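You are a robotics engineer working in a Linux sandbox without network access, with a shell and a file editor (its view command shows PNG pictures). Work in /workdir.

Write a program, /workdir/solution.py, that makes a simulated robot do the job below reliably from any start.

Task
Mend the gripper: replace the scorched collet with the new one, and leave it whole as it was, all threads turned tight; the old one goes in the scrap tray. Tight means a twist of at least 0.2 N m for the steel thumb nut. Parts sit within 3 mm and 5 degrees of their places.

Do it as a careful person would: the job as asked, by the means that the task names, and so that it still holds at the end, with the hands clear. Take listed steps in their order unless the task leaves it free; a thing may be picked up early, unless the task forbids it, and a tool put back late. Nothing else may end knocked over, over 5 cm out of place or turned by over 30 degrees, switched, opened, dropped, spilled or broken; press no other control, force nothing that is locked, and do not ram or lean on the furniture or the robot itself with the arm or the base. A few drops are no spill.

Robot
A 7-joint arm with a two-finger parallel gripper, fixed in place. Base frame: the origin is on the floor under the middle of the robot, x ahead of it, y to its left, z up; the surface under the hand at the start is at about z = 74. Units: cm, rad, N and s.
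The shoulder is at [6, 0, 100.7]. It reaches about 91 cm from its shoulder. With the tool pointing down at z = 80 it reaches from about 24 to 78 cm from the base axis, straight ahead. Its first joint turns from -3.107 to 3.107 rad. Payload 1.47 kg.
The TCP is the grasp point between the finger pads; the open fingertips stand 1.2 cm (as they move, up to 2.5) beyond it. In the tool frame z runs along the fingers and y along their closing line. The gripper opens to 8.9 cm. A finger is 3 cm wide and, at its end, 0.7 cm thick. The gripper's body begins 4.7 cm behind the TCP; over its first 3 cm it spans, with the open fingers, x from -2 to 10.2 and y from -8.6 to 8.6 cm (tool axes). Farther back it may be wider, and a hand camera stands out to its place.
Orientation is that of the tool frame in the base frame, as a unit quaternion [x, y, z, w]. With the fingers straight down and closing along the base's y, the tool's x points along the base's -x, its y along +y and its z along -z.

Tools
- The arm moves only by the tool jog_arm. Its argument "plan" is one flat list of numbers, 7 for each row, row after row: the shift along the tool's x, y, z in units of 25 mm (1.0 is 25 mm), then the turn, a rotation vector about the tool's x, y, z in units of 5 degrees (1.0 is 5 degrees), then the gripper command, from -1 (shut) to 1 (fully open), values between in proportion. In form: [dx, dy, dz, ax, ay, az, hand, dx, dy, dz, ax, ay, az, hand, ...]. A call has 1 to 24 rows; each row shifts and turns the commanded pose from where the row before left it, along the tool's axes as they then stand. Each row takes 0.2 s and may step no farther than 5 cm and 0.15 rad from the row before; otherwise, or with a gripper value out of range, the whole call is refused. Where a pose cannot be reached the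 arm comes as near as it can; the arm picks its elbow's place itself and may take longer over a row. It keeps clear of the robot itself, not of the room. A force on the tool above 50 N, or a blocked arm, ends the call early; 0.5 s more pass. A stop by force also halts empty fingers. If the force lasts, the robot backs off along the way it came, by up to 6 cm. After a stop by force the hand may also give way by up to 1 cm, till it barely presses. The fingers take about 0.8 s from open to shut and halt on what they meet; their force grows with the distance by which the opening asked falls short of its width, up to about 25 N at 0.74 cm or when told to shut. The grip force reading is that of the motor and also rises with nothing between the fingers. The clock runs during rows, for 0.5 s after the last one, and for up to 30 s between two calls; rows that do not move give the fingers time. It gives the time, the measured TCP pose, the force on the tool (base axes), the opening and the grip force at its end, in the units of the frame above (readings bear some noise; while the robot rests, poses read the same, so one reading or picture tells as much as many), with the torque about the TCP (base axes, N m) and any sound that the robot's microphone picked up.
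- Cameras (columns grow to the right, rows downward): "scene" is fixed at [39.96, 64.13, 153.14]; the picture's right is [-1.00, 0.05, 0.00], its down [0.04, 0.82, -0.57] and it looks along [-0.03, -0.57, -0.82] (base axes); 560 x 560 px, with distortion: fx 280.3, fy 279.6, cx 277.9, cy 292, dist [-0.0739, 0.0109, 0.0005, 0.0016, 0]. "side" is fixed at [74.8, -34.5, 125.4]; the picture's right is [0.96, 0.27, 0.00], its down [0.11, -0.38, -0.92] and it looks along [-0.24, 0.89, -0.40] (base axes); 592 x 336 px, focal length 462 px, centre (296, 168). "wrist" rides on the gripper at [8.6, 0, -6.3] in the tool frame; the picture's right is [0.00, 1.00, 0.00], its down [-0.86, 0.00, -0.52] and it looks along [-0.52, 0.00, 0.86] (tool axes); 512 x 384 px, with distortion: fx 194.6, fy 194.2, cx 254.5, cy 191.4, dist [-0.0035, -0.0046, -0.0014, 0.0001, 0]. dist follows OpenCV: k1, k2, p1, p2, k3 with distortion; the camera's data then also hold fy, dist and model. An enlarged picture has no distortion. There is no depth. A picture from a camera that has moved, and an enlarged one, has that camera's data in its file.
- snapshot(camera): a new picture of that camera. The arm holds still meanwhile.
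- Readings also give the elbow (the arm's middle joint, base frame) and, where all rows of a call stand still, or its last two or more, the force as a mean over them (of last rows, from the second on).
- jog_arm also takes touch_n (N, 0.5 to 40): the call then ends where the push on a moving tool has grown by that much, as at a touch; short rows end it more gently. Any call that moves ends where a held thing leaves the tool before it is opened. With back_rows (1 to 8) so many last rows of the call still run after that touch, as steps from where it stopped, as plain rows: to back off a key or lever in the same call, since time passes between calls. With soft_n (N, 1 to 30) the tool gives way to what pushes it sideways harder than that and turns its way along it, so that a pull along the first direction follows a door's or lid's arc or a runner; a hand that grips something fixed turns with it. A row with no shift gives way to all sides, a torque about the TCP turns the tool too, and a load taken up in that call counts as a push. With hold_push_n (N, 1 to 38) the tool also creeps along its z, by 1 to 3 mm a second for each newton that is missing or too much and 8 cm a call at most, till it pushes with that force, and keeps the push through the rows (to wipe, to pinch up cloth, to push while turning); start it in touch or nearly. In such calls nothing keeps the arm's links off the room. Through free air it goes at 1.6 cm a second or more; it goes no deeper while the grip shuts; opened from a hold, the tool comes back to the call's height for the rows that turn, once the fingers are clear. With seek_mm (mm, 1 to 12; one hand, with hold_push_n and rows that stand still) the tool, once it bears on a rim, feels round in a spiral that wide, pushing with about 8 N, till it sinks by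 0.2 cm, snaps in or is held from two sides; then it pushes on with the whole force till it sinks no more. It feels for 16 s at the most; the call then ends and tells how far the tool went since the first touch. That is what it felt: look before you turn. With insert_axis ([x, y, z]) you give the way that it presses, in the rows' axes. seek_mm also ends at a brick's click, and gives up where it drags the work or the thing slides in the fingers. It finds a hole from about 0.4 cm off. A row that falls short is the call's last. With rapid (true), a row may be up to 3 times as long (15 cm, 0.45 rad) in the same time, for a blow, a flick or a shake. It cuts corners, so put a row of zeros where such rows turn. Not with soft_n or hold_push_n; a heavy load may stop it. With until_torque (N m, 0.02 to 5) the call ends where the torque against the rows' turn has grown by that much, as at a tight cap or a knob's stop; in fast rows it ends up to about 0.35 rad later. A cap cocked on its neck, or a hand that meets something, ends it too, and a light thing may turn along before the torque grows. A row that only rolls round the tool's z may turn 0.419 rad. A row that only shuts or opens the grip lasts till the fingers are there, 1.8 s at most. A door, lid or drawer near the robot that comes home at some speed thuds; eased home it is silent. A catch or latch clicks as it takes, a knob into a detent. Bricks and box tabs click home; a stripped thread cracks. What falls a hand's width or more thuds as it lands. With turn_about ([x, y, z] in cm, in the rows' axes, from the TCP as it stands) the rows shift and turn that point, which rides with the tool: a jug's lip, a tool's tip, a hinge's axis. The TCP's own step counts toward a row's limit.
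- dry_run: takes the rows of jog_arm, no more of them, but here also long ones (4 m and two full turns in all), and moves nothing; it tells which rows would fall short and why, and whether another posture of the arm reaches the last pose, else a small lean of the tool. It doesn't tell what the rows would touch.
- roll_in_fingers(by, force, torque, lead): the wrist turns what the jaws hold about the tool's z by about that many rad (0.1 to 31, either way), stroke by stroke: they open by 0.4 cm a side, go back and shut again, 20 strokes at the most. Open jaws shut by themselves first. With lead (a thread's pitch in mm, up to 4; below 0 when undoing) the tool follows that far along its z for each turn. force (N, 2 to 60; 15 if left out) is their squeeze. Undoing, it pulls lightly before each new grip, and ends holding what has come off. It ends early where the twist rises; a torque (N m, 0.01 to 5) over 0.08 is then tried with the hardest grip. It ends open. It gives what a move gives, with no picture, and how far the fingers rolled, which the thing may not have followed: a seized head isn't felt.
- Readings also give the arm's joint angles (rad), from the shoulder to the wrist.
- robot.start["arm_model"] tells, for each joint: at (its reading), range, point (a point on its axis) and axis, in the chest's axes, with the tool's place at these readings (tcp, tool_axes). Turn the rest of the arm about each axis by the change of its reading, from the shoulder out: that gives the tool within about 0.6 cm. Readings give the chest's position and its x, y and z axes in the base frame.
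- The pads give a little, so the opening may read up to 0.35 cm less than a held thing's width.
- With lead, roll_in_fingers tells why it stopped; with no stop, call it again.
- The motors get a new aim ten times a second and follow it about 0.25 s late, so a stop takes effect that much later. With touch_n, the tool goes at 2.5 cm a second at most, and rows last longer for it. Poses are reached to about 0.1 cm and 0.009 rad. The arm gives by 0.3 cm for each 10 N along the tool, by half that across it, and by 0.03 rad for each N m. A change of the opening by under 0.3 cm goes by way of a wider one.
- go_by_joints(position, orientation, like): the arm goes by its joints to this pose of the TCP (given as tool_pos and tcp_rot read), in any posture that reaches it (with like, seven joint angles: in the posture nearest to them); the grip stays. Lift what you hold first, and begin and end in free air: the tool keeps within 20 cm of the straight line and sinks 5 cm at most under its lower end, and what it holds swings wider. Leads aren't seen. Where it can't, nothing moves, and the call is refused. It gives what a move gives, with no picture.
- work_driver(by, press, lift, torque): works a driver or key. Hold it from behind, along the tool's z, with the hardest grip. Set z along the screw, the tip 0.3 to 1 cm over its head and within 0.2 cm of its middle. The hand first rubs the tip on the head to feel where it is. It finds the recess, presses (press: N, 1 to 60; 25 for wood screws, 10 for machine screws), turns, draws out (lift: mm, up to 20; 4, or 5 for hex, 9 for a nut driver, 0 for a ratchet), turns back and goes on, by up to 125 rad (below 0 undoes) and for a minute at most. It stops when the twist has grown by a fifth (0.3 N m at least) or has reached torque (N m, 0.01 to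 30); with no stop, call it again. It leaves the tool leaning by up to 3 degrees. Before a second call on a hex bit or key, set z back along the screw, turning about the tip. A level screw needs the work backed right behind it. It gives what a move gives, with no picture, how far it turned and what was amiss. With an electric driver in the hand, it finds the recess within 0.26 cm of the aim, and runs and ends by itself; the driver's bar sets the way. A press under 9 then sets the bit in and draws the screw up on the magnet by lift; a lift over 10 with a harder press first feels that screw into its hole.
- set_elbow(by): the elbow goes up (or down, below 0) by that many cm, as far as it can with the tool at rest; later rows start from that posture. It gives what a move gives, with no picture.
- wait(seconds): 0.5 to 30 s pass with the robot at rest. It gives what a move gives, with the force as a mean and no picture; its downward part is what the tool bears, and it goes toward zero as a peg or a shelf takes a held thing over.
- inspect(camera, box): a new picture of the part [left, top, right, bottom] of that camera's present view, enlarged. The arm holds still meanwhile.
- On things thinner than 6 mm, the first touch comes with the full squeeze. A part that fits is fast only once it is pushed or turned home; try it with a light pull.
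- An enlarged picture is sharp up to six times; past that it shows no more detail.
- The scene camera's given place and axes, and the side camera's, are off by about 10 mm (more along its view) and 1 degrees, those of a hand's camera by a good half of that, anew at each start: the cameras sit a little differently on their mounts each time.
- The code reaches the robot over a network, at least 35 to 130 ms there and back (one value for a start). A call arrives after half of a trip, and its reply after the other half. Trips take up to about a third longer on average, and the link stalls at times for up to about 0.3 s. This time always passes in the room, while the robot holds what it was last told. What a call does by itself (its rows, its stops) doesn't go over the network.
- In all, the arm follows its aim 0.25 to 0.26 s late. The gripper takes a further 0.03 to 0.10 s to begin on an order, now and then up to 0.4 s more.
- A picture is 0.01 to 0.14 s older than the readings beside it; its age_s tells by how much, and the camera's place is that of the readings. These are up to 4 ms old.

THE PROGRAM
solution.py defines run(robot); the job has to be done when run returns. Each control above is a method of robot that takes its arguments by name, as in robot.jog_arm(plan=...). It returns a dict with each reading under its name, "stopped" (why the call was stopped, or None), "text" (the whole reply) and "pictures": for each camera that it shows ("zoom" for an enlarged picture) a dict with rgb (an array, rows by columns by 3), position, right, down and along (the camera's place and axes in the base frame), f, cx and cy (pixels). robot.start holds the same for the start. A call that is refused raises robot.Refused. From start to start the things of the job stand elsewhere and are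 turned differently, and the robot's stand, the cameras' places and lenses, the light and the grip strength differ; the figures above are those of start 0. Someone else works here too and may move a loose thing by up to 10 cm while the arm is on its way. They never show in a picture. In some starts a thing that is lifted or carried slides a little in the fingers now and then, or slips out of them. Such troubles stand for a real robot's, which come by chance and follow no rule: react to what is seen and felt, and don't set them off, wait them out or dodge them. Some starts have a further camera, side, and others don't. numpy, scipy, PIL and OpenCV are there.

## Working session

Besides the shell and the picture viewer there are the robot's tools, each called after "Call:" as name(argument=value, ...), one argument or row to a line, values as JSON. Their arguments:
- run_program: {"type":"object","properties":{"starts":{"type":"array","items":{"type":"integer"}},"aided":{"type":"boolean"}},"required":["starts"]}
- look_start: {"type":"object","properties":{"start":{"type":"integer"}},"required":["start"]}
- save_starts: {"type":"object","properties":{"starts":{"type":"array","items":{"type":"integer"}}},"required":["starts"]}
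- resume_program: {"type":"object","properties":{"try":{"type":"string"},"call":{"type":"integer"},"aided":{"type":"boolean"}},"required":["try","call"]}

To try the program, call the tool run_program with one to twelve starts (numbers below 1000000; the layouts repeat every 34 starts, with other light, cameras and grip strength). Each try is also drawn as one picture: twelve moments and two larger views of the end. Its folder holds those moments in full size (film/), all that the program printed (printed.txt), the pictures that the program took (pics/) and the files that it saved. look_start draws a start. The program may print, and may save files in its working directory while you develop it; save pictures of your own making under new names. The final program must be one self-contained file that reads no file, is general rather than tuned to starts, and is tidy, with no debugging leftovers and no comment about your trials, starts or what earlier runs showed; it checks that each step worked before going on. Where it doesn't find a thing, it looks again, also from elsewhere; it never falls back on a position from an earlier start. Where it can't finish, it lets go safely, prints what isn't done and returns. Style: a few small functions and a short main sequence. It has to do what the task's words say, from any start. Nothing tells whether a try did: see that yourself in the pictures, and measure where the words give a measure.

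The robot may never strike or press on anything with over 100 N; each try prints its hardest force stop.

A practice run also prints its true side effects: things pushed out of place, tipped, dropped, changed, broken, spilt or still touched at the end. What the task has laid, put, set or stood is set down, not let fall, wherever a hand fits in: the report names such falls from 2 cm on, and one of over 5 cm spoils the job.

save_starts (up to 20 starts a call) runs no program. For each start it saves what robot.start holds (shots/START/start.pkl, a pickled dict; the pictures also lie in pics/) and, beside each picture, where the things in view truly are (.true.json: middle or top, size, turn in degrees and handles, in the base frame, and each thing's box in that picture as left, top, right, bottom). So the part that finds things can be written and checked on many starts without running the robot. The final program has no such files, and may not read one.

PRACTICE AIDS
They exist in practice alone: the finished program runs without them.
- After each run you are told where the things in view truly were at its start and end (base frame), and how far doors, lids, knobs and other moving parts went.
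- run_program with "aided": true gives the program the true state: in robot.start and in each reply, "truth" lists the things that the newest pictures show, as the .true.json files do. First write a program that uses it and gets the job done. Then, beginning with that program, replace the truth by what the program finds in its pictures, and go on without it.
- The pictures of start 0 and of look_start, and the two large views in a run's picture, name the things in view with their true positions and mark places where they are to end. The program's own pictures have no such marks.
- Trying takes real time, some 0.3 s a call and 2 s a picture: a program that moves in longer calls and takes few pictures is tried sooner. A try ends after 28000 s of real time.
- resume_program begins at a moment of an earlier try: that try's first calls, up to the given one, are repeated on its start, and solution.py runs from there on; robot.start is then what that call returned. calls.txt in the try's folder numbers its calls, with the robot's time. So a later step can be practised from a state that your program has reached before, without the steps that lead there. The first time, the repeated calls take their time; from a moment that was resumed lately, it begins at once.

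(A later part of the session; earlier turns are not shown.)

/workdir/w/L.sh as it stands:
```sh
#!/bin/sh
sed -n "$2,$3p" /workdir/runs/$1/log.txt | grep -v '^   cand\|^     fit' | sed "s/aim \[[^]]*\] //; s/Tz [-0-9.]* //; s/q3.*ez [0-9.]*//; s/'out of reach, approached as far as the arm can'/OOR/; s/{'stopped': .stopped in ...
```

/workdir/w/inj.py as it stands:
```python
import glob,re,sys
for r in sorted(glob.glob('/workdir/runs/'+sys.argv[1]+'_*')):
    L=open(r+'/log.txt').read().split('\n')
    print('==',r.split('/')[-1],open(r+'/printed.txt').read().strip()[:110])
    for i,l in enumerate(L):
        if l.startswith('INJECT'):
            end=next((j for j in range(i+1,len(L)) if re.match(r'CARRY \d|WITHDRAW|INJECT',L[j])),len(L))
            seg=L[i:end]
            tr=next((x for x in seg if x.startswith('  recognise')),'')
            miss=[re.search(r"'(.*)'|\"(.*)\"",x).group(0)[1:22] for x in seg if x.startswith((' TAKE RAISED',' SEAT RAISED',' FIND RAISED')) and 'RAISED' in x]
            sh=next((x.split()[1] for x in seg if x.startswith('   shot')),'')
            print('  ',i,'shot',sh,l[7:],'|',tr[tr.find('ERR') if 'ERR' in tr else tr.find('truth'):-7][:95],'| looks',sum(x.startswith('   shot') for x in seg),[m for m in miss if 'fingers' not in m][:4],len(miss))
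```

Call:
run_program(
  starts=[1,24,25,27,29,30,31,32,33,5,6,7],
  aided=true,
)

```text
start 1: the program ran to its end; ended at 454 s after 169 calls; force stops 0; side effects: none; picture: runs/024_start1/film.png
truly, at the start (base frame, cm): collet middle [60.5, -9.6, 81.8], turned -90.0 degrees; new collet middle [71.0, -11.0, 76.0], turned 139.0 degrees; collet middle [60.5, -16.8, 81.8], turned -90.0 degrees; collet middle [60.5, -20.4, 81.8], turned -90.0 degrees; silver keeper plate middle [60.5, -15.0, 80.6], turned -90.0 degrees; black stripper plate middle [60.5, -15.0, 83.4], turned -90.0 degrees; white spacer middle [60.5, -6.2, 82.0], turned -90.0 degrees; steel thumb nut middle [60.5, -6.2, 84.5], turned -90.0 degrees; steel thumb nut middle [60.5, -23.8, 84.5], turned -90.0 degrees; scorched collet middle [60.5, -13.2, 81.8], turned -90.0 degrees; scrap top [62.1, 6.3, 74.4], turned -100.0 degrees
truly, at the end (base frame, cm): collet middle [60.5, -9.6, 81.8], turned -90.0 degrees; new collet middle [71.0, -11.0, 76.0], turned 139.0 degrees; collet middle [60.5, -16.8, 81.8], turned -90.0 degrees; collet middle [60.5, -20.4, 81.8], turned -90.0 degrees; silver keeper plate middle [60.5, -15.0, 80.6], turned -90.0 degrees; black stripper plate middle [60.5, -15.0, 83.4], turned -90.0 degrees; white spacer middle [60.5, -6.2, 82.0], turned -90.0 degrees; steel thumb nut middle [60.5, -6.2, 84.5], turned -90.0 degrees; steel thumb nut middle [26.4, -26.1, 75.3], turned -92.0 degrees; scorched collet middle [60.5, -13.2, 81.8], turned -90.0 degrees; scrap top [62.1, 6.3, 74.4], turned -100.0 degrees; scrap tray middle [62.1, 6.3, 75.5], turned -100.0 degrees
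Stopped: the thumb nut can't be found. Not done: take apart, change collet, put together, tighten nuts, check.

start 24: the program ran to its end; ended at 506 s after 193 calls; force stops 0; side effects: none; picture: runs/024_start24/film.png
truly, at the start (base frame, cm): collet middle [53.1, 39.5, 81.8], turned -45.0 degrees; new collet middle [54.1, 50.2, 76.0], turned 153.0 degrees; collet middle [58.2, 34.4, 81.8], turned -45.0 degrees; collet middle [60.7, 31.9, 81.8], turned -45.0 degrees; silver keeper plate middle [56.9, 35.7, 80.6], turned -45.0 degrees; black stripper plate middle [56.9, 35.7, 83.4], turned -45.0 degrees; white spacer middle [63.1, 29.5, 82.0], turned -45.0 degrees; steel thumb nut middle [50.7, 41.9, 84.5], turned -45.0 degrees; steel thumb nut middle [63.1, 29.5, 84.5], turned -45.0 degrees; scorched collet middle [55.6, 37.0, 81.8], turned -45.0 degrees; scrap top [39.1, 58.7, 74.4], turned -53.0 degrees
truly, at the end (base frame, cm): collet middle [53.1, 39.5, 81.8], turned -45.0 degrees; new collet middle [54.1, 50.2, 76.0], turned 153.0 degrees; collet middle [58.2, 34.4, 81.8], turned -45.0 degrees; collet middle [60.7, 31.9, 81.8], turned -45.0 degrees; silver keeper plate middle [56.9, 35.7, 80.6], turned -45.0 degrees; black stripper plate middle [56.9, 35.7, 83.4], turned -45.0 degrees; white spacer middle [50.7, 41.9, 82.0], turned -45.0 degrees; white spacer middle [63.1, 29.5, 82.0], turned -45.0 degrees; steel thumb nut middle [50.7, 41.9, 84.5], turned -45.0 degrees; steel thumb nut middle [62.1, 28.4, 85.2], turned -41.0 degrees; scorched collet middle [55.7, 37.0, 81.8], turned -45.0 degrees; scrap top [39.1, 58.7, 74.4], turned -53.0 degrees
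Stopped: the thumb nut can't be found. Not done: take apart, change collet, put together, tighten nuts, check.

start 25: the program ran to its end; ended at 1029 s after 433 calls; force stops 0; side effects: none; picture: runs/024_start25/film.png
truly, at the start (base frame, cm): collet middle [56.6, 43.1, 81.8], turned -45.0 degrees; new collet middle [77.3, 27.8, 76.0], turned 88.0 degrees; collet middle [61.7, 38.0, 81.8], turned -45.0 degrees; collet middle [64.3, 35.4, 81.8], turned -45.0 degrees; silver keeper plate middle [60.5, 39.2, 80.6], turned -45.0 degrees; black stripper plate middle [60.5, 39.2, 83.4], turned -45.0 degrees; white spacer middle [66.7, 33.0, 82.0], turned -45.0 degrees; steel thumb nut middle [54.2, 45.5, 84.5], turned -45.0 degrees; steel thumb nut middle [66.7, 33.0, 84.5], turned -45.0 degrees; scorched collet middle [59.2, 40.5, 81.8], turned -45.0 degrees; scrap top [40.9, 65.0, 74.4], turned -55.0 degrees
truly, at the end (base frame, cm): collet middle [56.6, 43.1, 81.8], turned -45.0 degrees; new collet middle [48.3, 10.0, 75.5], turned -144.0 degrees; collet middle [61.7, 38.0, 81.8], turned -45.0 degrees; collet middle [64.3, 35.4, 81.8], turned -45.0 degrees; silver keeper plate middle [22.7, 52.0, 74.4], turned -45.0 degrees; black stripper plate middle [67.9, 2.2, 74.4], turned -45.0 degrees; white spacer middle [51.7, 14.9, 75.0], turned 10.0 degrees; white spacer middle [39.0, 49.5, 75.0], turned -124.0 degrees; steel thumb nut middle [34.6, 33.2, 74.7], turned -178.0 degrees; steel thumb nut middle [43.8, 24.1, 74.7], turned -70.0 degrees; scorched collet middle [40.3, 64.7, 76.4], turned -118.0 degrees; scrap top [40.9, 65.0, 74.4], turned -55.0 degrees; scrap tray middle [40.9, 65.0, 75.5], turned -55.0 degrees
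Stopped: the new collet can't be found. Not done: change collet, put together, tighten nuts, check.

start 27: the program ran to its end; ended at 1459 s after 733 calls; force stops 0; side effects: none; picture: runs/024_start27/film.png
truly, at the start (base frame, cm): collet middle [60.5, -14.6, 81.8], turned -90.0 degrees; new collet middle [46.4, -36.1, 76.0], turned 3.0 degrees; collet middle [60.5, -21.8, 81.8], turned -90.0 degrees; collet middle [60.5, -25.4, 81.8], turned -90.0 degrees; silver keeper plate middle [60.5, -20.0, 80.6], turned -90.0 degrees; black stripper plate middle [60.5, -20.0, 83.4], turned -90.0 degrees; white spacer middle [60.5, -11.2, 82.0], turned -90.0 degrees; white spacer middle [60.5, -28.8, 82.0], turned -90.0 degrees; steel thumb nut middle [60.5, -11.2, 84.5], turned -90.0 degrees; steel thumb nut middle [60.5, -28.8, 84.5], turned -90.0 degrees; scorched collet middle [60.5, -18.2, 81.8], turned -90.0 degrees; scrap top [68.8, 10.8, 74.4], turned -103.0 degrees; scrap tray middle [68.8, 10.8, 75.5], turned -103.0 degrees
truly, at the end (base frame, cm): collet middle [60.5, -14.6, 81.8], turned -90.0 degrees; new collet middle [60.5, -18.1, 81.8], turned 147.0 degrees; collet middle [60.5, -21.8, 81.8], turned -89.0 degrees; collet middle [60.5, -25.4, 81.8], turned -90.0 degrees; silver keeper plate middle [60.5, -20.0, 80.6], turned -90.0 degrees; black stripper plate middle [53.9, -20.3, 75.0], turned -91.0 degrees; white spacer middle [60.5, -11.2, 82.0], turned 158.0 degrees; white spacer middle [60.6, -28.8, 82.0], turned -44.0 degrees; steel thumb nut middle [40.6, -51.5, 74.7], turned 130.0 degrees; steel thumb nut middle [36.0, -41.6, 74.7], turned 142.0 degrees; scorched collet middle [68.7, 10.9, 76.4], turned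 -170.0 degrees; scrap top [68.8, 10.8, 74.4], turned -103.0 degrees; leaflet middle [80.7, -26.0, 87.3], turned -109.0 degrees; scrap tray middle [68.8, 10.8, 75.5], turned -103.0 degrees
Stopped: the stripper plate couldn't be moved. Not done: put together, tighten nuts, check.

start 29: the program ran to its end; ended at 144 s after 45 calls; force stops 0; side effects: none; picture: runs/024_start29/film.png
truly, at the start (base frame, cm): collet middle [53.1, 46.6, 81.8], turned -45.0 degrees; new collet middle [73.1, 38.1, 76.0], turned 30.0 degrees; collet middle [58.2, 41.5, 81.8], turned -45.0 degrees; collet middle [60.7, 39.0, 81.8], turned -45.0 degrees; silver keeper plate middle [56.9, 42.8, 80.6], turned -45.0 degrees; black stripper plate middle [56.9, 42.8, 83.4], turned -45.0 degrees; white spacer middle [50.7, 49.0, 82.0], turned -45.0 degrees; white spacer middle [63.1, 36.6, 82.0], turned -45.0 degrees; steel thumb nut middle [50.7, 49.0, 84.5], turned -45.0 degrees; steel thumb nut middle [63.1, 36.6, 84.5], turned -45.0 degrees; scorched collet middle [55.6, 44.1, 81.8], turned -45.0 degrees; scrap top [45.3, 63.8, 74.4], turned -73.0 degrees
truly, at the end (base frame, cm): collet middle [53.1, 46.6, 81.8], turned -45.0 degrees; new collet middle [73.1, 38.1, 76.0], turned 30.0 degrees; collet middle [58.2, 41.5, 81.8], turned -45.0 degrees; collet middle [60.7, 39.0, 81.8], turned -45.0 degrees; silver keeper plate middle [56.9, 42.8, 80.6], turned -45.0 degrees; black stripper plate middle [56.9, 42.8, 83.4], turned -45.0 degrees; white spacer middle [50.7, 49.0, 82.0], turned -45.0 degrees; white spacer middle [63.1, 36.6, 82.0], turned -45.0 degrees; steel thumb nut middle [50.7, 49.0, 84.5], turned -45.0 degrees; steel thumb nut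 middle [63.1, 36.6, 84.5], turned -45.0 degrees; scorched collet middle [55.6, 44.1, 81.8], turned -45.0 degrees; scrap top [45.3, 63.8, 74.4], turned -73.0 degrees
Stopped: the gripper that is to be mended can't be found. Not done: survey, take apart, change collet, put together, tighten nuts, check.

start 30: the program ran to its end; ended at 623 s after 237 calls; force stops 0; side effects: none; picture: runs/024_start30/film.png
truly, at the start (base frame, cm): collet middle [53.1, 46.6, 81.8], turned -45.0 degrees; new collet middle [35.6, 41.2, 76.0], turned -51.0 degrees; collet middle [58.2, 41.5, 81.8], turned -45.0 degrees; collet middle [60.7, 39.0, 81.8], turned -45.0 degrees; silver keeper plate middle [56.9, 42.8, 80.6], turned -45.0 degrees; black stripper plate middle [56.9, 42.8, 83.4], turned -45.0 degrees; white spacer middle [50.7, 49.0, 82.0], turned -45.0 degrees; steel thumb nut middle [50.7, 49.0, 84.5], turned -45.0 degrees; steel thumb nut middle [63.1, 36.6, 84.5], turned -45.0 degrees; scorched collet middle [55.6, 44.1, 81.8], turned -45.0 degrees; scrap top [34.6, 62.4, 74.4], turned -42.0 degrees
truly, at the end (base frame, cm): collet middle [53.1, 46.6, 81.8], turned -45.0 degrees; new collet middle [35.6, 41.2, 76.0], turned -51.0 degrees; collet middle [58.2, 41.5, 81.8], turned -45.0 degrees; collet middle [60.7, 39.0, 81.8], turned -45.0 degrees; silver keeper plate middle [57.0, 42.8, 80.6], turned -45.0 degrees; black stripper plate middle [50.8, 36.8, 75.0], turned -58.0 degrees; white spacer middle [50.7, 49.0, 82.0], turned -45.0 degrees; white spacer middle [63.2, 36.6, 82.0], turned -45.0 degrees; steel thumb nut middle [46.3, 20.8, 74.7], turned 79.0 degrees; steel thumb nut middle [37.6, 28.8, 74.7], turned -133.0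 degrees; scorched collet middle [55.7, 44.1, 81.8], turned -45.0 degrees; scrap top [34.6, 62.4, 74.4], turned -42.0 degrees; scrap tray middle [34.6, 62.4, 75.5], turned -42.0 degrees
Stopped: the stripper plate can't be found. Not done: take apart, change collet, put together, tighten nuts, check.

start 31: the program ran to its end; ended at 456 s after 176 calls; force stops 0; side effects: cg nut2 on the floor; picture: runs/024_start31/film.png
truly, at the start (base frame, cm): collet middle [53.1, 39.5, 81.8], turned -45.0 degrees; new collet middle [40.9, 38.2, 76.0], turned -100.0 degrees; collet middle [58.2, 34.4, 81.8], turned -45.0 degrees; collet middle [60.7, 31.9, 81.8], turned -45.0 degrees; silver keeper plate middle [56.9, 35.7, 80.6], turned -45.0 degrees; black stripper plate middle [56.9, 35.7, 83.4], turned -45.0 degrees; white spacer middle [50.7, 41.9, 82.0], turned -45.0 degrees; white spacer middle [63.1, 29.5, 82.0], turned -45.0 degrees; steel thumb nut middle [50.7, 41.9, 84.5], turned -45.0 degrees; steel thumb nut middle [63.1, 29.5, 84.5], turned -45.0 degrees; scorched collet middle [55.6, 37.0, 81.8], turned -45.0 degrees; scrap top [32.2, 54.7, 74.4], turned -27.0 degrees
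truly, at the end (base frame, cm): collet middle [53.1, 39.5, 81.8], turned -45.0 degrees; new collet middle [40.9, 38.2, 76.0], turned -100.0 degrees; collet middle [58.2, 34.4, 81.8], turned -45.0 degrees; collet middle [60.7, 31.9, 81.8], turned -45.0 degrees; silver keeper plate middle [56.9, 35.7, 80.6], turned -45.0 degrees; black stripper plate middle [56.9, 35.7, 83.4], turned -45.0 degrees; white spacer middle [50.7, 41.9, 82.0], turned -45.0 degrees; white spacer middle [63.1, 29.5, 82.0], turned -45.0 degrees; steel thumb nut middle [50.7, 41.9, 84.5], turned -45.0 degrees; steel thumb nut middle [161.8, -224.8, 1.4], turned 121.0 degrees; scorched collet middle [55.7, 37.0, 81.8], turned -45.0 degrees; scrap top [32.2, 54.7, 74.4], turned -27.0 degrees; scrap tray middle [32.2, 54.7, 75.5], turned -27.0 degrees
Stopped: the thumb nut can't be found. Not done: take apart, change collet, put together, tighten nuts, check.

start 32: the program ran to its end; ended at 950 s after 396 calls; force stops 0; side effects: none; picture: runs/024_start32/film.png
truly, at the start (base frame, cm): collet middle [60.2, 32.5, 81.8], turned -45.0 degrees; new collet middle [80.3, 16.1, 76.0], turned -144.0 degrees; collet middle [65.3, 27.4, 81.8], turned -45.0 degrees; collet middle [67.8, 24.8, 81.8], turned -45.0 degrees; silver keeper plate middle [64.0, 28.6, 80.6], turned -45.0 degrees; black stripper plate middle [64.0, 28.6, 83.4], turned -45.0 degrees; white spacer middle [57.8, 34.9, 82.0], turned -45.0 degrees; steel thumb nut middle [57.8, 34.9, 84.5], turned -45.0 degrees; steel thumb nut middle [70.2, 22.4, 84.5], turned -45.0 degrees; scorched collet middle [62.7, 29.9, 81.8], turned -45.0 degrees; scrap top [42.4, 51.6, 74.4], turned -61.0 degrees
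truly, at the end (base frame, cm): collet middle [60.2, 32.5, 81.8], turned -45.0 degrees; new collet middle [80.3, 16.1, 76.0], turned -144.0 degrees; collet middle [65.3, 27.4, 81.8], turned -45.0 degrees; collet middle [67.8, 24.8, 81.8], turned -45.0 degrees; silver keeper plate middle [64.0, 28.6, 80.6], turned -45.0 degrees; black stripper plate middle [64.0, 28.6, 83.4], turned -45.0 degrees; white spacer middle [57.8, 34.9, 82.0], turned -45.0 degrees; steel thumb nut middle [57.8, 34.9, 84.5], turned -45.0 degrees; steel thumb nut middle [29.4, 44.3, 75.3], turned -24.0 degrees; scorched collet middle [62.7, 29.9, 81.8], turned -45.0 degrees; scrap top [42.4, 51.6, 74.4], turned -61.0 degrees; scrap tray middle [42.4, 51.6, 75.5], turned -61.0 degrees
Stopped: the thumb nut couldn't be moved. Not done: take apart, change collet, put together, tighten nuts, check.

start 33: the program ran to its end; ended at 648 s after 264 calls; force stops 0; side effects: none; picture: runs/024_start33/film.png
truly, at the start (base frame, cm): collet middle [60.2, 32.5, 81.8], turned -45.0 degrees; new collet middle [73.7, 29.7, 76.0], turned -1.0 degrees; collet middle [65.3, 27.4, 81.8], turned -45.0 degrees; collet middle [67.8, 24.8, 81.8], turned -45.0 degrees; silver keeper plate middle [64.0, 28.6, 80.6], turned -45.0 degrees; black stripper plate middle [64.0, 28.6, 83.4], turned -45.0 degrees; white spacer middle [57.8, 34.9, 82.0], turned -45.0 degrees; white spacer middle [70.2, 22.4, 82.0], turned -45.0 degrees; steel thumb nut middle [57.8, 34.9, 84.5], turned -45.0 degrees; steel thumb nut middle [70.2, 22.4, 84.5], turned -45.0 degrees; scorched collet middle [62.7, 29.9, 81.8], turned -45.0 degrees; scrap top [55.3, 53.7, 74.4], turned -44.0 degrees
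truly, at the end (base frame, cm): collet middle [60.2, 32.5, 81.8], turned -45.0 degrees; new collet middle [73.7, 29.7, 76.0], turned -1.0 degrees; collet middle [65.3, 27.4, 81.8], turned -45.0 degrees; collet middle [67.8, 24.8, 81.8], turned -45.0 degrees; silver keeper plate middle [64.0, 28.6, 80.6], turned -45.0 degrees; black stripper plate middle [58.6, 22.4, 76.4], turned -46.0 degrees; white spacer middle [57.7, 34.8, 82.0], turned -45.0 degrees; white spacer middle [70.2, 22.4, 82.0], turned -45.0 degrees; steel thumb nut middle [37.9, 23.0, 74.7], turned -46.0 degrees; steel thumb nut middle [47.1, 13.7, 74.7], turned -141.0 degrees; scorched collet middle [62.7, 29.9, 81.8], turned -45.0 degrees; scrap top [55.3, 53.7, 74.4], turned -44.0 degrees; scrap tray middle [55.3, 53.7, 75.5], turned -44.0 degrees
Stopped: the stripper plate can't be found. Not done: take apart, change collet, put together, tighten nuts, check.

start 5: the program ran to its end; ended at 1982 s after 925 calls; force stops 0; side effects: none; picture: runs/024_start5/film.png
truly, at the start (base frame, cm): collet middle [60.5, -4.6, 81.8], turned -90.0 degrees; new collet middle [74.1, -20.8, 76.0], turned -122.0 degrees; collet middle [60.5, -11.8, 81.8], turned -90.0 degrees; collet middle [60.5, -15.4, 81.8], turned -90.0 degrees; silver keeper plate middle [60.5, -10.0, 80.6], turned -90.0 degrees; black stripper plate middle [60.5, -10.0, 83.4], turned -90.0 degrees; white spacer middle [60.5, -1.2, 82.0], turned -90.0 degrees; white spacer middle [60.5, -18.8, 82.0], turned -90.0 degrees; steel thumb nut middle [60.5, -1.2, 84.5], turned -90.0 degrees; steel thumb nut middle [60.5, -18.8, 84.5], turned -90.0 degrees; scorched collet middle [60.5, -8.2, 81.8], turned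 -90.0 degrees; scrap top [53.8, 16.7, 74.4], turned -98.0 degrees; scrap tray middle [53.8, 16.7, 75.5], turned -98.0 degrees
truly, at the end (base frame, cm): collet middle [60.5, -4.6, 81.8], turned -90.0 degrees; new collet middle [60.5, -8.2, 81.8], turned -124.0 degrees; collet middle [60.5, -11.8, 81.8], turned -90.0 degrees; collet middle [60.5, -15.4, 81.8], turned -90.0 degrees; silver keeper plate middle [60.5, -10.0, 80.6], turned -90.0 degrees; black stripper plate middle [60.5, -10.0, 83.4], turned -90.0 degrees; white spacer middle [60.5, -1.2, 82.0], turned -90.0 degrees; white spacer middle [60.5, -18.8, 82.0], turned -114.0 degrees; steel thumb nut middle [55.5, -36.5, 75.3], turned -124.0 degrees; steel thumb nut middle [37.8, 25.5, 74.7], turned -24.0 degrees; scorched collet middle [54.0, 16.7, 76.4], turned -160.0 degrees; scrap top [53.8, 16.7, 74.4], turned -98.0 degrees
Stopped: the thumb nut couldn't be moved. Not done: put together, tighten nuts, check.

start 6: the program ran to its end; ended at 893 s after 388 calls; force stops 0; side effects: none; picture: runs/024_start6/film.png
truly, at the start (base frame, cm): collet middle [53.1, 46.6, 81.8], turned -45.0 degrees; new collet middle [63.5, 47.3, 76.0], turned -4.0 degrees; collet middle [58.2, 41.5, 81.8], turned -45.0 degrees; collet middle [60.7, 39.0, 81.8], turned -45.0 degrees; silver keeper plate middle [56.9, 42.8, 80.6], turned -45.0 degrees; black stripper plate middle [56.9, 42.8, 83.4], turned -45.0 degrees; white spacer middle [63.1, 36.6, 82.0], turned -45.0 degrees; steel thumb nut middle [50.7, 49.0, 84.5], turned -45.0 degrees; steel thumb nut middle [63.1, 36.6, 84.5], turned -45.0 degrees; scorched collet middle [55.6, 44.1, 81.8], turned -45.0 degrees; scrap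 top [40.2, 59.7, 74.4], turned -63.0 degrees
truly, at the end (base frame, cm): collet middle [53.1, 46.6, 81.8], turned -45.0 degrees; new collet middle [65.6, 53.8, 75.4], turned -97.0 degrees; collet middle [58.2, 41.5, 81.8], turned -45.0 degrees; collet middle [60.7, 38.9, 81.8], turned -45.0 degrees; silver keeper plate middle [67.5, 4.6, 74.4], turned -45.0 degrees; black stripper plate middle [19.5, 55.6, 74.4], turned -45.0 degrees; white spacer middle [49.6, 18.4, 75.0], turned 23.0 degrees; white spacer middle [22.3, 40.0, 75.0], turned -103.0 degrees; steel thumb nut middle [31.2, 36.9, 74.7], turned -142.0 degrees; steel thumb nut middle [40.3, 27.8, 74.7], turned -57.0 degrees; scorched collet middle [40.1, 59.6, 76.4], turned 60.0 degrees; scrap top [40.2, 59.7, 74.4], turned -63.0 degrees; scrap tray middle [40.2, 59.7, 75.5], turned -63.0 degrees
Stopped: the new collet can't be found. Not done: change collet, put together, tighten nuts, check.

start 7: the program ran to its end; ended at 686 s after 272 calls; force stops 0; side effects: none; picture: runs/024_start7/film.png
truly, at the start (base frame, cm): collet middle [60.5, -14.6, 81.8], turned -90.0 degrees; new collet middle [57.9, -37.4, 76.0], turned 109.0 degrees; collet middle [60.5, -21.8, 81.8], turned -90.0 degrees; collet middle [60.5, -25.4, 81.8], turned -90.0 degrees; silver keeper plate middle [60.5, -20.0, 80.6], turned -90.0 degrees; black stripper plate middle [60.5, -20.0, 83.4], turned -90.0 degrees; white spacer middle [60.5, -11.2, 82.0], turned -90.0 degrees; white spacer middle [60.5, -28.8, 82.0], turned -90.0 degrees; steel thumb nut middle [60.5, -11.2, 84.5], turned -90.0 degrees; steel thumb nut middle [60.5, -28.8, 84.5], turned -90.0 degrees; scorched collet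 middle [60.5, -18.2, 81.8], turned -90.0 degrees; scrap top [53.1, 8.2, 74.4], turned -62.0 degrees
truly, at the end (base frame, cm): collet middle [60.5, -14.6, 81.8], turned -90.0 degrees; new collet middle [57.9, -37.4, 76.0], turned 109.0 degrees; collet middle [60.5, -21.8, 81.8], turned -90.0 degrees; collet middle [60.5, -25.4, 81.8], turned -90.0 degrees; silver keeper plate middle [60.5, -20.0, 80.6], turned -90.0 degrees; black stripper plate middle [54.6, -19.7, 75.2], turned -87.0 degrees; white spacer middle [60.5, -11.2, 82.0], turned -90.0 degrees; white spacer middle [60.5, -28.8, 82.0], turned -90.0 degrees; steel thumb nut middle [50.1, -43.5, 74.7], turned 135.0 degrees; steel thumb nut middle [65.9, 15.5, 74.7], turned -154.0 degrees; scorched collet middle [60.5, -18.2, 81.8], turned -90.0 degrees; scrap top [53.1, 8.2, 74.4], turned -62.0 degrees; scrap tray middle [53.1, 8.2, 75.5], turned -62.0 degrees
Stopped: the stripper plate can't be found. Not done: take apart, change collet, put together, tighten nuts, check.
```

```bash
cd /workdir; sed "s/aim \[[^]]*\] //; s/Tz [-0-9.]* //; s/F \[[^]]*\]//" runs/024_start29/log.txt | cut -c1-250 | head -70; head -12 runs/023_start29/log.txt | cut -c1-250
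```

```text
     . 0.0 [ 37.67  16.93 108.18][180.   0.  -0.]  w 8.9 0.1 q3 -0.499 q5 -0.222 q7 -2.429 ez 129.05 
SURVEY 0.0
  UNWIND 0.0
     . 1.6 [ 37.73  16.97 108.18][154.2   0.   -0. ]  w 8.9 0.2 q3 -0.426 q5 -0.182 q7 -2.021 ez 129.22 
     . 5.2 [ 48.31  22.62 103.95][ 28.1 -30.9   0.3]  w 8.9 0.1 q3 -0.897 q5 -0.763 q7 0.546 ez 126.75 
     . 7.1 [ 55.64  15.44 104.1 ][ 17.3 -31.1  -0.5]  w 8.9 0.0 q3 -1.07 q5 -0.742 q7 0.525 ez 127.65 
   shot 0 [0, 0, 512, 384]
     . 16.3 [50.9  37.7  98.01][ 40.  -30.7  -0.3]  w 8.9 0.0 q3 -1.836 q5 -0.572 q7 0.41 ez 128.22 
   shot 1 [71, 22, 438, 298]
     . 19.4 [51.66 38.15 93.26][ 39.8 -30.7  -0.3]  w 8.9 0.0 q3 -2.077 q5 -0.771 q7 0.555 ez 126.93 
   shot 2 [93, 38, 416, 280]
     . 23.0 [65.17 32.89 93.32][123.2 -30.9  -0.2]  w 8.9 0.0 q3 -1.648 q5 -0.808 q7 -1.44 ez 107.48 {'out of reach, approached as far as the arm can': 'row 13 (row 13: joint 1 at its end (1 is at the shoulder); short by 0.3 cm and 0.035 rad)'}
 CALIBRATE RAISED Missed("the arm doesn't get there")
     . 26.3 [ 38.38  40.73 103.9 ][ 51.3 -31.   -0.2]  w 8.9 0.1 q3 -1.157 q5 -0.941 q7 0.653 ez 125.47 
   shot 3 [0, 0, 512, 384]
     . 34.9 [51.38 38.13 98.01][ 40.  -30.8  -0.2]  w 8.9 0.0 q3 -1.656 q5 -1.023 q7 0.681 ez 124.57 
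   shot 4 [70, 24, 437, 299]
     . 38.0 [51.71 38.02 93.31][ 40.  -30.8  -0.2]  w 8.9 0.0 q3 -1.805 q5 -1.131 q7 0.761 ez 124.07 
   shot 5 [93, 38, 415, 279]
     . 42.5 [64.21 31.04 93.28][129.2 -30.9  -0.2]  w 8.9 0.0 q3 -1.682 q5 -0.763 q7 -1.546 ez 107.97 
   shot 6 [116, 0, 438, 242]
     . 43.8 [62.05 35.29 93.81][129.2 -23.2  -0.2]  w 8.9 0.1 q3 -1.635 q5 -0.895 q7 -1.403 ez 109.12 {'out of reach, approached as far as the arm can': 'row 2 (row 2: joint 1 at its end (1 is at the shoulder); short by 1.8 cm and 0.052 rad)'}
 CALIBRATE RAISED Missed("the arm doesn't get there")
     . 49.1 [ 55.62 -15.44 104.  ][-17.4 -30.9  -0.2]  w 8.9 0.2 q3 -1.173 q5 -1.075 q7 0.721 ez 122.97 
     . 49.9 [ 55.63 -15.43 104.  ][-17.4 -30.9  -0.2]  w 8.9 0.0 q3 -1.173 q5 -1.075 q7 0.721 ez 122.97 
   shot 7 [0, 0, 512, 384]
     . 59.0 [ 38.2  -40.8  103.89][-51.9 -30.9   0.2]  w 8.9 0.0 q3 -1.173 q5 -1.173 q7 0.766 ez 120.33 
   shot 8 [0, 0, 512, 384]
     . 73.6 [ 46.41  32.56 104.22][ 38.6 -30.8   0. ]  w 8.9 0.1 q3 -1.126 q5 -0.866 q7 0.606 ez 126.22 
     . 77.0 [ 14.7   51.36 104.01][ 80.3 -30.9  -0.1]  w 8.9 0.0 q3 -1.044 q5 -0.672 q7 0.48 ez 128.17 
   shot 9 [0, 0, 512, 384]
     . 89.7 [ 56.67 -10.39 104.06][-11.9 -30.9   0.7]  w 8.9 0.0 q3 -1.162 q5 -1.054 q7 0.71 ez 123.06 
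     . 94.4 [ 14.59 -51.26 103.56][-80.3 -30.6   0. ]  w 8.9 0.0 q3 -1.168 q5 -1.25 q7 0.796 ez 118.43 
   shot 10 [0, 0, 512, 384]
     . 106.8 [ 56.93  10.08 103.94][ 11.4 -30.6   0.1]  w 8.9 0.1 q3 -1.164 q5 -0.979 q7 0.665 ez 124.54 
     . 109.2 [ 48.84  29.32 104.11][ 34.2 -31.1   0.1]  w 8.9 0.2 q3 -1.136 q5 -0.892 q7 0.62 ez 126.09 
   shot 11 [0, 0, 512, 384]
     . 117.3 [50.85 37.81 97.98][ 39.8 -31.    0.4]  w 8.9 0.0 q3 -1.682 q5 -0.894 q7 0.613 ez 126.27 
   shot 12 [74, 21, 441, 296]
     . 120.2 [51.24 37.9  93.33][ 39.8 -31.    0.4]  w 8.9 0.1 q3 -1.868 q5 -1.011 q7 0.7 ez 125.66 
   shot 13 [97, 34, 418, 275]
     . 124.7 [64.07 30.82 93.33][130.7 -31.3  -0.3]  w 8.9 0.0 q3 -1.651 q5 -0.789 q7 -1.571 ez 108.29 
   shot 14 [123, 0, 443, 240]
     . 126.1 [61.81 35.29 94.1 ][130.7 -23.2  -0.4]  w 8.9 0.0 q3 -1.674 q5 -0.853 q7 -1.433 ez 109.59 {'out of reach, approached as far as the arm can': 'row 2 (row 2: joint 1 at its end (1 is at the shoulder); short by 1.6 cm and 0.035 rad)'}
 CALIBRATE RAISED Missed("the arm doesn't get there")
     . 131.3 [ 57.84  -0.27 103.96][ -0.4 -30.9  -0. ]  w 8.9 0.2 q3 -1.164 q5 -1.016 q7 0.689 ez 123.73 
   shot 15 [0, 0, 512, 384]
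SURVEY RAISED Trouble("the gripper that is to be mended can't be found")
WITHDRAW 131.3
 LET_GO 131.3
     . 138.9 [ 57.84  -0.27 103.95][ -0.3 -30.9   0.1]  w 8.9 0.1 q3 -1.164 q5 -1.016 q7 0.689 ez 123.73 
     . 139.9 [ 57.84  -0.25 103.84][ -0.4 -30.9  -0. ]  w 8.9 0.0 q3 -1.166 q5 -1.018 q7 0.689 ez 123.73 
   feel 103.95 0.5 -> True z 103.84 (0.0s)
  UNWIND 139.9
     . 140.8 [ 57.67  -0.39 103.92][ -0.3 -30.9   0.1]  w 8.9 0.0 q3 -1.159 q5 -1.018 q7 0.688 ez 123.86 
     . 144.3 [ 54.    -0.24 104.03][  0.1 -31.   -0.3]  w 8.9 0.0 q3 0.883 q5 0.749 q7 -0.545 ez 126.99 
     . 0.0 [ 37.67  16.93 108.18][180.   0.  -0.] aim [0. 0. 0.] F [0.2, 0.4, -0.1] Tz -0.03 w 8.9 0.1 q3 -0.499 q7 -2.429 ez 129.05 
SURVEY 0.0
     . 1.6 [ 37.74  16.96 108.19][154.2   0.   -0. ] aim [-0.07 -0.03 -0.01] F [0.4, -0.6, -0.4] Tz 0.02 w 8.9 0.2 q3 -0.426 q7 -2.019 ez 129.22 
     . 4.6 [ 55.66  15.32 104.02][ 17.1 -31.1   0. ] aim [0. 0. 0.] F [-0.2, -0.3, -0.3] Tz -0.01 w 8.9 0.1 q3 -0.03 q7 0.012 ez 130.25 
     . 5.9 [ 55.66  15.38 103.94][ 17.1 -31.1   0. ] aim [ 0.02 -0.01  0.06] F [-0.6, -0.3, 0.9] Tz -0.02 w 8.9 0.1 q3 -0.03 q7 0.012 ez 130.39 
   shot 0 [0, 0, 512, 384]
     . 14.7 [50.77 37.7  98.01][ 39.8 -30.6   0.1] aim [ 0.09  0.13 -0.01] F [-0.4, 0.5, 0.2] Tz 0.0 w 8.9 0.1 q3 0.175 q7 0.023 ez 129.56 
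   shot 1 [72, 21, 439, 297]
     . 17.6 [51.54 38.15 93.25][ 39.8 -30.6   0.1] aim [0.   0.02 0.07] F [0.5, -0.3, -0.2] Tz 0.02 w 8.9 0.1 q3 0.162 q7 0.056 ez 128.62 
   shot 2 [94, 37, 417, 279]
     . 22.1 [64.31 31.   93.32][131.8 -30.9   0.2] aim [-0.01 -0.09  0.  ] F [0.9, -0.2, 0.6] Tz 0.01 w 8.9 0.0 q3 0.529 q7 -1.85 ez 110.18 
   shot 3 [123, 0, 445, 241]
```

```bash
cd /workdir && python3 w/inj.py 024 | cut -c1-250
```

```text
== 024_start1 Stopped: the thumb nut can't be found. Not done: take apart, change collet, put together, tighten nuts, check.
   164 shot 19 thumb nut local [ 8.96 -8.01 14.35] | truth [([60.5, -6.2, 84.5], -90.0, 0), ([26.4, -26.1, 75.3], -92.0, 94)] | looks 26 ["the thumb nut can't b"] 1
== 024_start24 Stopped: the thumb nut can't be found. Not done: take apart, change collet, put together, tighten nuts, check.
   163 shot 19 thumb nut local [ 8.82 -4.08 14.35] | truth [([50.7, 41.9, 84.5], -45.0, 0), ([62.1, 28.4, 85.2], -41.0, 90)] | looks 38 ["the thumb nut can't b"] 1
== 024_start25 Stopped: the new collet can't be found. Not done: change collet, put together, tighten nuts, check.
   168 shot 19 thumb nut local [ 8.91 -6.01 14.35] | truth [([54.2, 45.5, 84.5], -45.0, 0), ([65.2, 31.4, 84.6], -38.0, 0)] | looks 4 [] 0
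   344 shot 23 thumb nut local [ -8.82 -10.02  12.28] | truth [([51.0, 37.0, 74.7], -65.0, 180), ([43.8, 24.1, 74.7], -70.0, 0)] | looks 6 [] 0
   585 shot 29 spacer local [-8.77 -0.   11.48] | ERR [ 0.04 -0.06  0.05] yaw -53.0 tilt 0 | looks 1 [] 1
   733 shot 33 new collet local [ 2.06 -1.97 16.9 ] | ERR [13.43 27.95  6.35] yaw -144.0 tilt 96 | looks 19 ["the new collet can't "] 1
== 024_start27 Stopped: the stripper plate couldn't be moved. Not done: put together, tighten nuts, check.
   440 shot 25 keeper plate local [ 0.02  0.   10.66] | ERR [ 0.02 -0.02  0.01] yaw -90.0 tilt 0 | looks 2 ['the keeper plate does'] 2
   690 shot 36 spacer local [-10.7   -8.98   7.46] | truth [([46.3, -1.7, 74.7], 19.0, 90), ([48.0, -45.5, 75.0], -47.0, 0)] | looks 6 [] 1
   847 shot 44 spacer local [  8.8  -10.    11.14] | ERR [-0.01  0.02  0.01] yaw -90.0 tilt 0 | looks 3 [] 1
   932 shot 49 stripper plate local [ 0.11 -2.02 13.7 ] | ERR [6.53 0.49 8.41] yaw -91.0 tilt 14 | looks 16 ['the stripper plate is', 'the stripper plate is', 'the stripper plate is', 'the stripper plate is'] 16
== 024_start29 Stopped: the gripper that is to be mended can't be found. Not done: survey, take apart, change collet, put tog
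== 024_start30 Stopped: the stripper plate can't be found. Not done: take apart, change collet, put together, tighten nuts, c
   288 shot 19 stripper plate local [ 0.05 -6.   13.71] | truth [([50.8, 36.8, 75.0], -58.0, 173)] | looks 20 ['the stripper plate ca'] 1
== 024_start31 Stopped: the thumb nut can't be found. Not done: take apart, change collet, put together, tighten nuts, check.
   165 shot 19 thumb nut local [ 8.87 -4.05 14.35] | truth [([50.7, 41.9, 84.5], -45.0, 0), ([161.8, -224.8, 1.4], 121.0, 90)] | looks 29 ["the thumb nut can't b"] 1
== 024_start32 Stopped: the thumb nut couldn't be moved. Not done: take apart, change collet, put together, tighten nuts, che
   165 shot 19 thumb nut local [ 8.83 -6.09 14.35] | truth [([57.8, 34.9, 84.5], -45.0, 0), ([64.2, 15.7, 74.7], -77.0, 180)] | looks 50 ["the arm doesn't get t", "the arm doesn't get t", "the arm doesn't get t", "the arm doesn't get t"] 6
== 024_start33 Stopped: the stripper plate can't be found. Not done: take apart, change collet, put together, tighten nuts, c
   160 shot 19 thumb nut local [ 8.95 -4.04 14.35] | ERR [ 0.15  0.03 -0.57] yaw -3.0 tilt 0 | looks 1 [] 0
   296 shot 20 thumb nut local [-8.78 -9.99 10.2 ] | truth [([50.7, 27.9, 74.7], -4.0, 0), ([47.1, 13.7, 74.7], -141.0, 0)] | looks 2 [] 0
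   367 shot 22 stripper plate local [ 0.11 -6.02 13.73] | truth [([58.6, 22.4, 76.4], -46.0, 90)] | looks 17 ['the stripper plate ca'] 1
== 024_start5 Stopped: the thumb nut couldn't be moved. Not done: put together, tighten nuts, check.
   161 shot 19 thumb nut local [  8.76 -10.02  14.36] | truth [([60.5, -1.2, 84.5], -90.0, 0), ([53.3, -19.0, 74.7], -38.0, 0)] | looks 4 [] 0
   330 shot 23 thumb nut local [-8.8  -2.01 14.35] | truth [([34.2, -6.4, 74.7], -157.0, 180), ([37.8, 25.5, 74.7], -24.0, 0)] | looks 16 [] 0
   555 shot 39 stripper plate local [-0.06 -0.   13.39] | truth [] | looks 1 [] 1
   623 shot 40 spacer local [ 8.97 -4.03 14.9 ] | truth [] | looks 6 [] 0
   907 shot 49 new collet local [-14.14   9.56   8.61] | truth [] | looks 9 [] 0
   1122 shot 60 keeper plate local [ 35.45 -19.     3.08] | truth [] | looks 3 [] 1
   1204 shot 65 spacer local [-23.85 -19.92   7.38] | truth [] | looks 3 [] 1
   1558 shot  thumb nut LYING local [26.5  -5.    2.63] |  | looks 0 [] 0
   1560 shot 79 failed, width 2.63 | truth [([55.1, -37.1, 75.3], -124.0, 90), ([37.8, 25.5, 74.7], -24.0, 0)] | looks 11 [] 0
== 024_start6 Stopped: the new collet can't be found. Not done: change collet, put together, tighten nuts, check.
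   163 shot 19 thumb nut local [ 8.83 -4.05 14.35] | truth [([50.7, 49.0, 84.5], -45.0, 0), ([60.8, 33.8, 75.7], -5.0, 0)] | looks 3 [] 0
   367 shot 22 spacer local [ 8.8   0.01 10.58] | ERR [-0.01  0.03  0.02] yaw -37.0 tilt 0 | looks 1 [] 1
   495 shot 23 scorched collet local [-1.76  0.   15.21] | ERR [-0.02 -0.04  0.02] yaw -45.0 tilt 0 | looks 2 [] 1
   580 shot 27 new collet local [ 1.39  7.76 16.9 ] | truth [([65.6, 53.8, 75.4], -97.0, 96)] | looks 18 ["the new collet can't "] 1
== 024_start7 Stopped: the stripper plate can't be found. Not done: take apart, change collet, put together, tighten nuts, c
   349 shot 23 stripper plate local [ -0.1  -10.    13.71] | truth [([54.6, -19.7, 75.2], -87.0, 161)] | looks 20 ['the stripper plate ca'] 1
```

```bash
cd /workdir && cat > w/e6.py <<'E'
import glob,re,sys
for r in sorted(glob.glob('/workdir/runs/'+sys.argv[1]+'_*')):
    L=open(r+'/log.txt').read().split('\n'); out=[]
    for i,l in enumerate(L):
        if l.startswith('  UNWIND'):
            q=[]
            for m in L[i+1:i+6]:
                g=re.search(r'\. [\d.]+ \[\s*(\S+)\s+(\S+)\s+(\S+)\s*\].*q3 (\S+) q5 (\S+)',m)
                if not g: break
                q.append(g.groups())
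            if len(q)>=2: out.append('%.1f/%.1f>%.1f/%.1f'%tuple(float(x) for x in q[0][3:]+q[1][3:]))
    print(r[-8:],' '.join(out[:22]))
E
python3 w/e6.py 024; for r in runs/022_*; do sed -n 4p $r/log.txt | sed 's/.*q3/q3/' | tr '\n' '|'; done; grep -h "^CARRY\|SET_RIGHT\|FIND\|TAKE\|RAISED\|  recognise.*-> \[" runs/024_start32/log.txt | cut -c1-200 | head -60
```

```text
4_start1 -0.2/-0.0>-0.9/-0.7 -0.9/-0.8>0.9/0.8 1.8/0.4>-0.9/-0.8 -1.0/-0.6>-0.9/-0.9
_start24 0.0/0.0>-0.3/-0.1 1.0/-0.2>-0.9/-0.8
_start25 -0.6/-0.4>0.9/0.8 2.2/0.2>-1.0/-0.9 -0.9/-0.6>-0.9/-0.8 0.2/-0.0>0.9/0.8 2.7/-1.6>0.9/0.8 1.9/1.6>0.9/0.8 1.2/0.3>0.9/0.8 1.6/0.7>0.9/0.8 0.5/-0.1>0.9/0.8 1.0/0.6>0.9/0.8 1.4/0.4>-0.9/-0.9 -0.8/-0.1>-0.8/-0.6
_start27 -0.7/-0.4>0.9/0.8 0.7/0.4>1.0/0.9 1.4/0.8>-0.9/-0.8 -0.5/0.1>-0.9/-0.8 -0.7/-0.3>-0.9/-0.8 -0.9/0.2>-0.9/-0.8 -1.7/-0.6>-0.8/-0.7 -1.8/-0.4>-0.9/-0.8 -1.5/-0.8>-0.8/-0.7 -0.9/-0.6>-0.8/-0.7 -1.6/-0.7>-0.8/-0.7 -0.9/-0.6>-0.8/-0.6 -1.2/-0.6>-0.9/-0.7 -1.7/-0.5>1.0/0.9 2.1/0.2>-0.8/-0.7 -1.8/-0.4>-0.8/-0.7 -0.8/-0.1>-0.9/-0.8 -0.6/0.5>-0.8/-0.6 -0.9/0.2>-0.9/-0.8 -1.8/-0.4>-0.9/-0.8 -0.8/0.1>-0.9/-0.8 -0.9/0.2>-0.8/-0.7
_start29 -0.4/-0.2>-0.9/-0.8 -1.2/-1.0>0.9/0.7
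_start30 -0.8/-0.4>0.9/0.8 1.1/0.5>0.9/0.8 1.2/0.7>-0.9/-0.8 -0.4/0.1>0.9/0.8
_start31 -0.6/-0.4>0.9/0.8 2.3/0.1>-0.9/-0.8
_start32 0.0/0.0>-0.3/-0.0 0.4/0.2>-0.9/-0.9 -0.2/0.0>-0.8/-0.6 -1.8/0.7>0.7/0.5 1.3/-1.8>0.9/0.8
_start33 -0.0/-0.0>-0.1/0.1 0.5/0.3>1.0/0.9 1.8/0.4>-1.0/-0.9 -1.1/-0.8>-0.9/-0.8 -0.4/-0.1>-0.9/-0.8 0.1/-0.0>1.0/0.9 1.0/0.5>0.9/0.8 1.6/0.6>-0.9/-0.8
4_start5 -0.6/-0.3>-0.8/-0.6 -0.8/-0.9>-0.9/-0.8 -0.1/0.0>-1.0/-0.9 -0.7/-1.3>0.9/0.8 2.1/0.2>0.9/0.7 0.8/0.8>0.9/0.7 1.2/-0.3>-1.0/-0.9 -1.0/0.2>-1.0/-0.9 -0.9/-0.9>-0.9/-0.8 -2.4/0.4>-0.9/-0.8 -1.5/-0.8>-0.8/-0.7 -0.2/-0.1>1.0/0.9 2.7/-1.2>0.7/0.5 0.7/0.3>1.0/0.9 0.8/0.4>-0.9/-0.8 -1.3/0.3>-0.9/-0.8 -1.6/-0.5>-0.9/-0.8 -1.6/-0.4>-1.0/-0.9 -1.7/-0.5>1.0/0.9 2.2/1.3>1.0/0.9 2.0/0.3>-0.9/-0.7 -1.9/-0.3>-0.9/-0.8
4_start6 -0.3/-0.1>0.9/0.7 2.3/0.1>1.0/0.9 1.1/0.8>0.9/0.8 0.9/2.5>0.9/0.8 1.9/0.3>1.0/0.9 1.1/0.8>1.0/0.9 1.2/0.1>-0.9/-0.8 -1.2/0.3>0.9/0.8 1.6/0.7>0.9/0.7 1.0/0.6>1.0/0.9 1.3/0.6>0.9/0.8
4_start7 -0.2/-0.0>-1.0/-0.8 -0.6/-0.8>1.0/0.9 1.5/0.7>0.9/0.8 1.3/1.0>-0.9/-0.8 -1.9/-0.3>-0.9/-0.8 -1.0/0.0>-0.9/-0.9 -0.8/-0.4>0.7/0.5
q3 -0.049 q7 0.019 ez 130.24 |q3 0.003 q7 0.0 ez 130.01 |q3 -0.009 q7 0.0 ez 130.38 |q3 -0.014 q7 0.005 ez 130.42 |q3 -0.035 q7 0.012 ez 130.45 |q3 -0.003 q7 0.003 ez 130.3 |q3 -0.026 q7 0.002 ez 130.76 |q3 0.0 q7 0.002 ez 130.4 |q3 0.002 q7 0.0 ez 130.49 |q3 -0.038 q7 0.003 ez 130.25 |q3 -0.044 q7 0.007 ez 130.5 |q3 -0.009 q7 0.002 ez 130.48 | FIND 103.9 new collet
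  recognise new collet [80.39 16.05 77.98][-45.   0.   0.] -> [80.27 16.08 77.98][-45.   0.   0.] ERR [-0.03 -0.02 -0.02] yaw -144.0 tilt 0 (0.0s)
 FIND 131.4 scrap tray
  recognise scrap tray [42.51 51.56 76.98][-60.1   0.    0. ] -> [42.35 51.61 76.96][-61.   0.   0.] ERR [-0.05  0.01 -0.04] yaw -61.0 tilt 0 (0.1s)
TAKE_APART 146.8
CARRY 146.8 thumb nut park
 TAKE 151.1 thumb nut
  HAUL RAISED Missed('the fingers are empty')
 SET_DOWN RAISED Missed('the fingers are empty')
 FIND 270.6 thumb nut
  recognise thumb nut INVERTED [64.15 15.76 75.43][135.   0.   0.] -> [64.21 15.72 75.44][135.   0.   0.] ERR [0.01 0.02 0.01] yaw -77.0 tilt 180 (0.0s)
 TAKE 302.2 thumb nut INVERTED
   FEEL RAISED Missed('the fingers are empty')
 TAKE RAISED Missed('the fingers are empty')
 FIND 333.3 thumb nut INVERTED
  recognise thumb nut INVERTED [64.2  15.79 75.43][135.   0.   0.] -> [63.97 15.48 75.44][135.   0.   0.] ERR [-0.03 -0.02  0.01] yaw -78.0 tilt 180 (0.0s)
 TAKE 335.3 thumb nut INVERTED
 SET_RIGHT 355.8
 FIND 375.4 thumb nut LYING
  recognise thumb nut LYING [29.26 44.19 75.33][49.5  0.   0. ] -> [29.37 44.16 75.33][49.5  0.   0. ] ERR [-0.03  0.06 -0.07] yaw -40.0 tilt 90 (0.6s)
 TAKE 407.8 thumb nut LYING
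 FIND 439.3 thumb nut LYING
 FIND RAISED Missed("the arm doesn't get there")
 FIND 445.2 thumb nut LYING
  recognise thumb nut LYING [30.34 43.93 75.33][-45.   0.   0.] -> [29.36 44.2  75.33][52.1  0.   0. ] ERR [ 0.06 -0.    0.03] yaw -38.0 tilt 90 (0.6s)
 TAKE 498.0 thumb nut LYING
 FIND 528.5 thumb nut LYING
 FIND RAISED Missed("the arm doesn't get there")
 FIND 534.2 thumb nut LYING
  recognise thumb nut LYING [29.31 44.19 75.33][50.7  0.   0. ] -> [29.26 44.17 75.33][54.  0.  0.] ERR [-0.04 -0.03  0.03] yaw -38.0 tilt 90 (0.6s)
 TAKE 536.2 thumb nut LYING
 FIND 567.1 thumb nut LYING
 FIND RAISED Missed("the arm doesn't get there")
 FIND 575.5 thumb nut LYING
  recognise thumb nut LYING [29.22 44.27 75.33][49.5  0.   0. ] -> [29.29 44.24 75.33][48.9  0.   0. ] ERR [-0.01  0.04  0.03] yaw -41.0 tilt 90 (0.6s)
 TAKE 607.8 thumb nut LYING
 FIND 638.6 thumb nut LYING
 FIND RAISED Missed("the arm doesn't get there")
 FIND 644.0 thumb nut LYING
 FIND RAISED Missed("the arm doesn't get there")
 FIND 811.3 thumb nut LYING
  recognise thumb nut LYING [29.34 44.11 75.33][50.7  0.   0. ] -> [29.46 43.91 75.33][42.2  0.   0. ] ERR [ 0.16 -0.19  0.03] yaw -39.0 tilt 90 (0.6s)
 TAKE 815.5 thumb nut LYING
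 FIND 847.2 thumb nut LYING
  recognise thumb nut LYING [29.49 44.17 75.33][39.2  0.   0. ] -> [29.46 44.29 75.33][46.3  0.   0. ] ERR [-0.04 -0.01  0.03] yaw -41.0 tilt 90 (0.6s)
 TAKE 849.5 thumb nut LYING
 FIND 882.1 thumb nut LYING
  recognise thumb nut LYING [29.28 44.14 75.33][50.7  0.   0. ] -> [29.24 44.1  75.33][56.4  0.   0. ] ERR [ 0.04 -0.1   0.03] yaw -35.0 tilt 90 (0.6s)
 TAKE 884.4 thumb nut LYING
 FIND 914.1 thumb nut LYING
  recognise thumb nut LYING [29.43 44.27 75.33][50.7  0.   0. ] -> [29.44 44.28 75.33][57.6  0.   0. ] ERR [ 0.04 -0.02  0.03] yaw -32.0 tilt 90 (0.6s)
 TAKE 916.6 thumb nut LYING
CARRY RAISED Trouble("the thumb nut couldn't be moved")
TAKE_APART RAISED Trouble("the thumb nut couldn't be moved")
```

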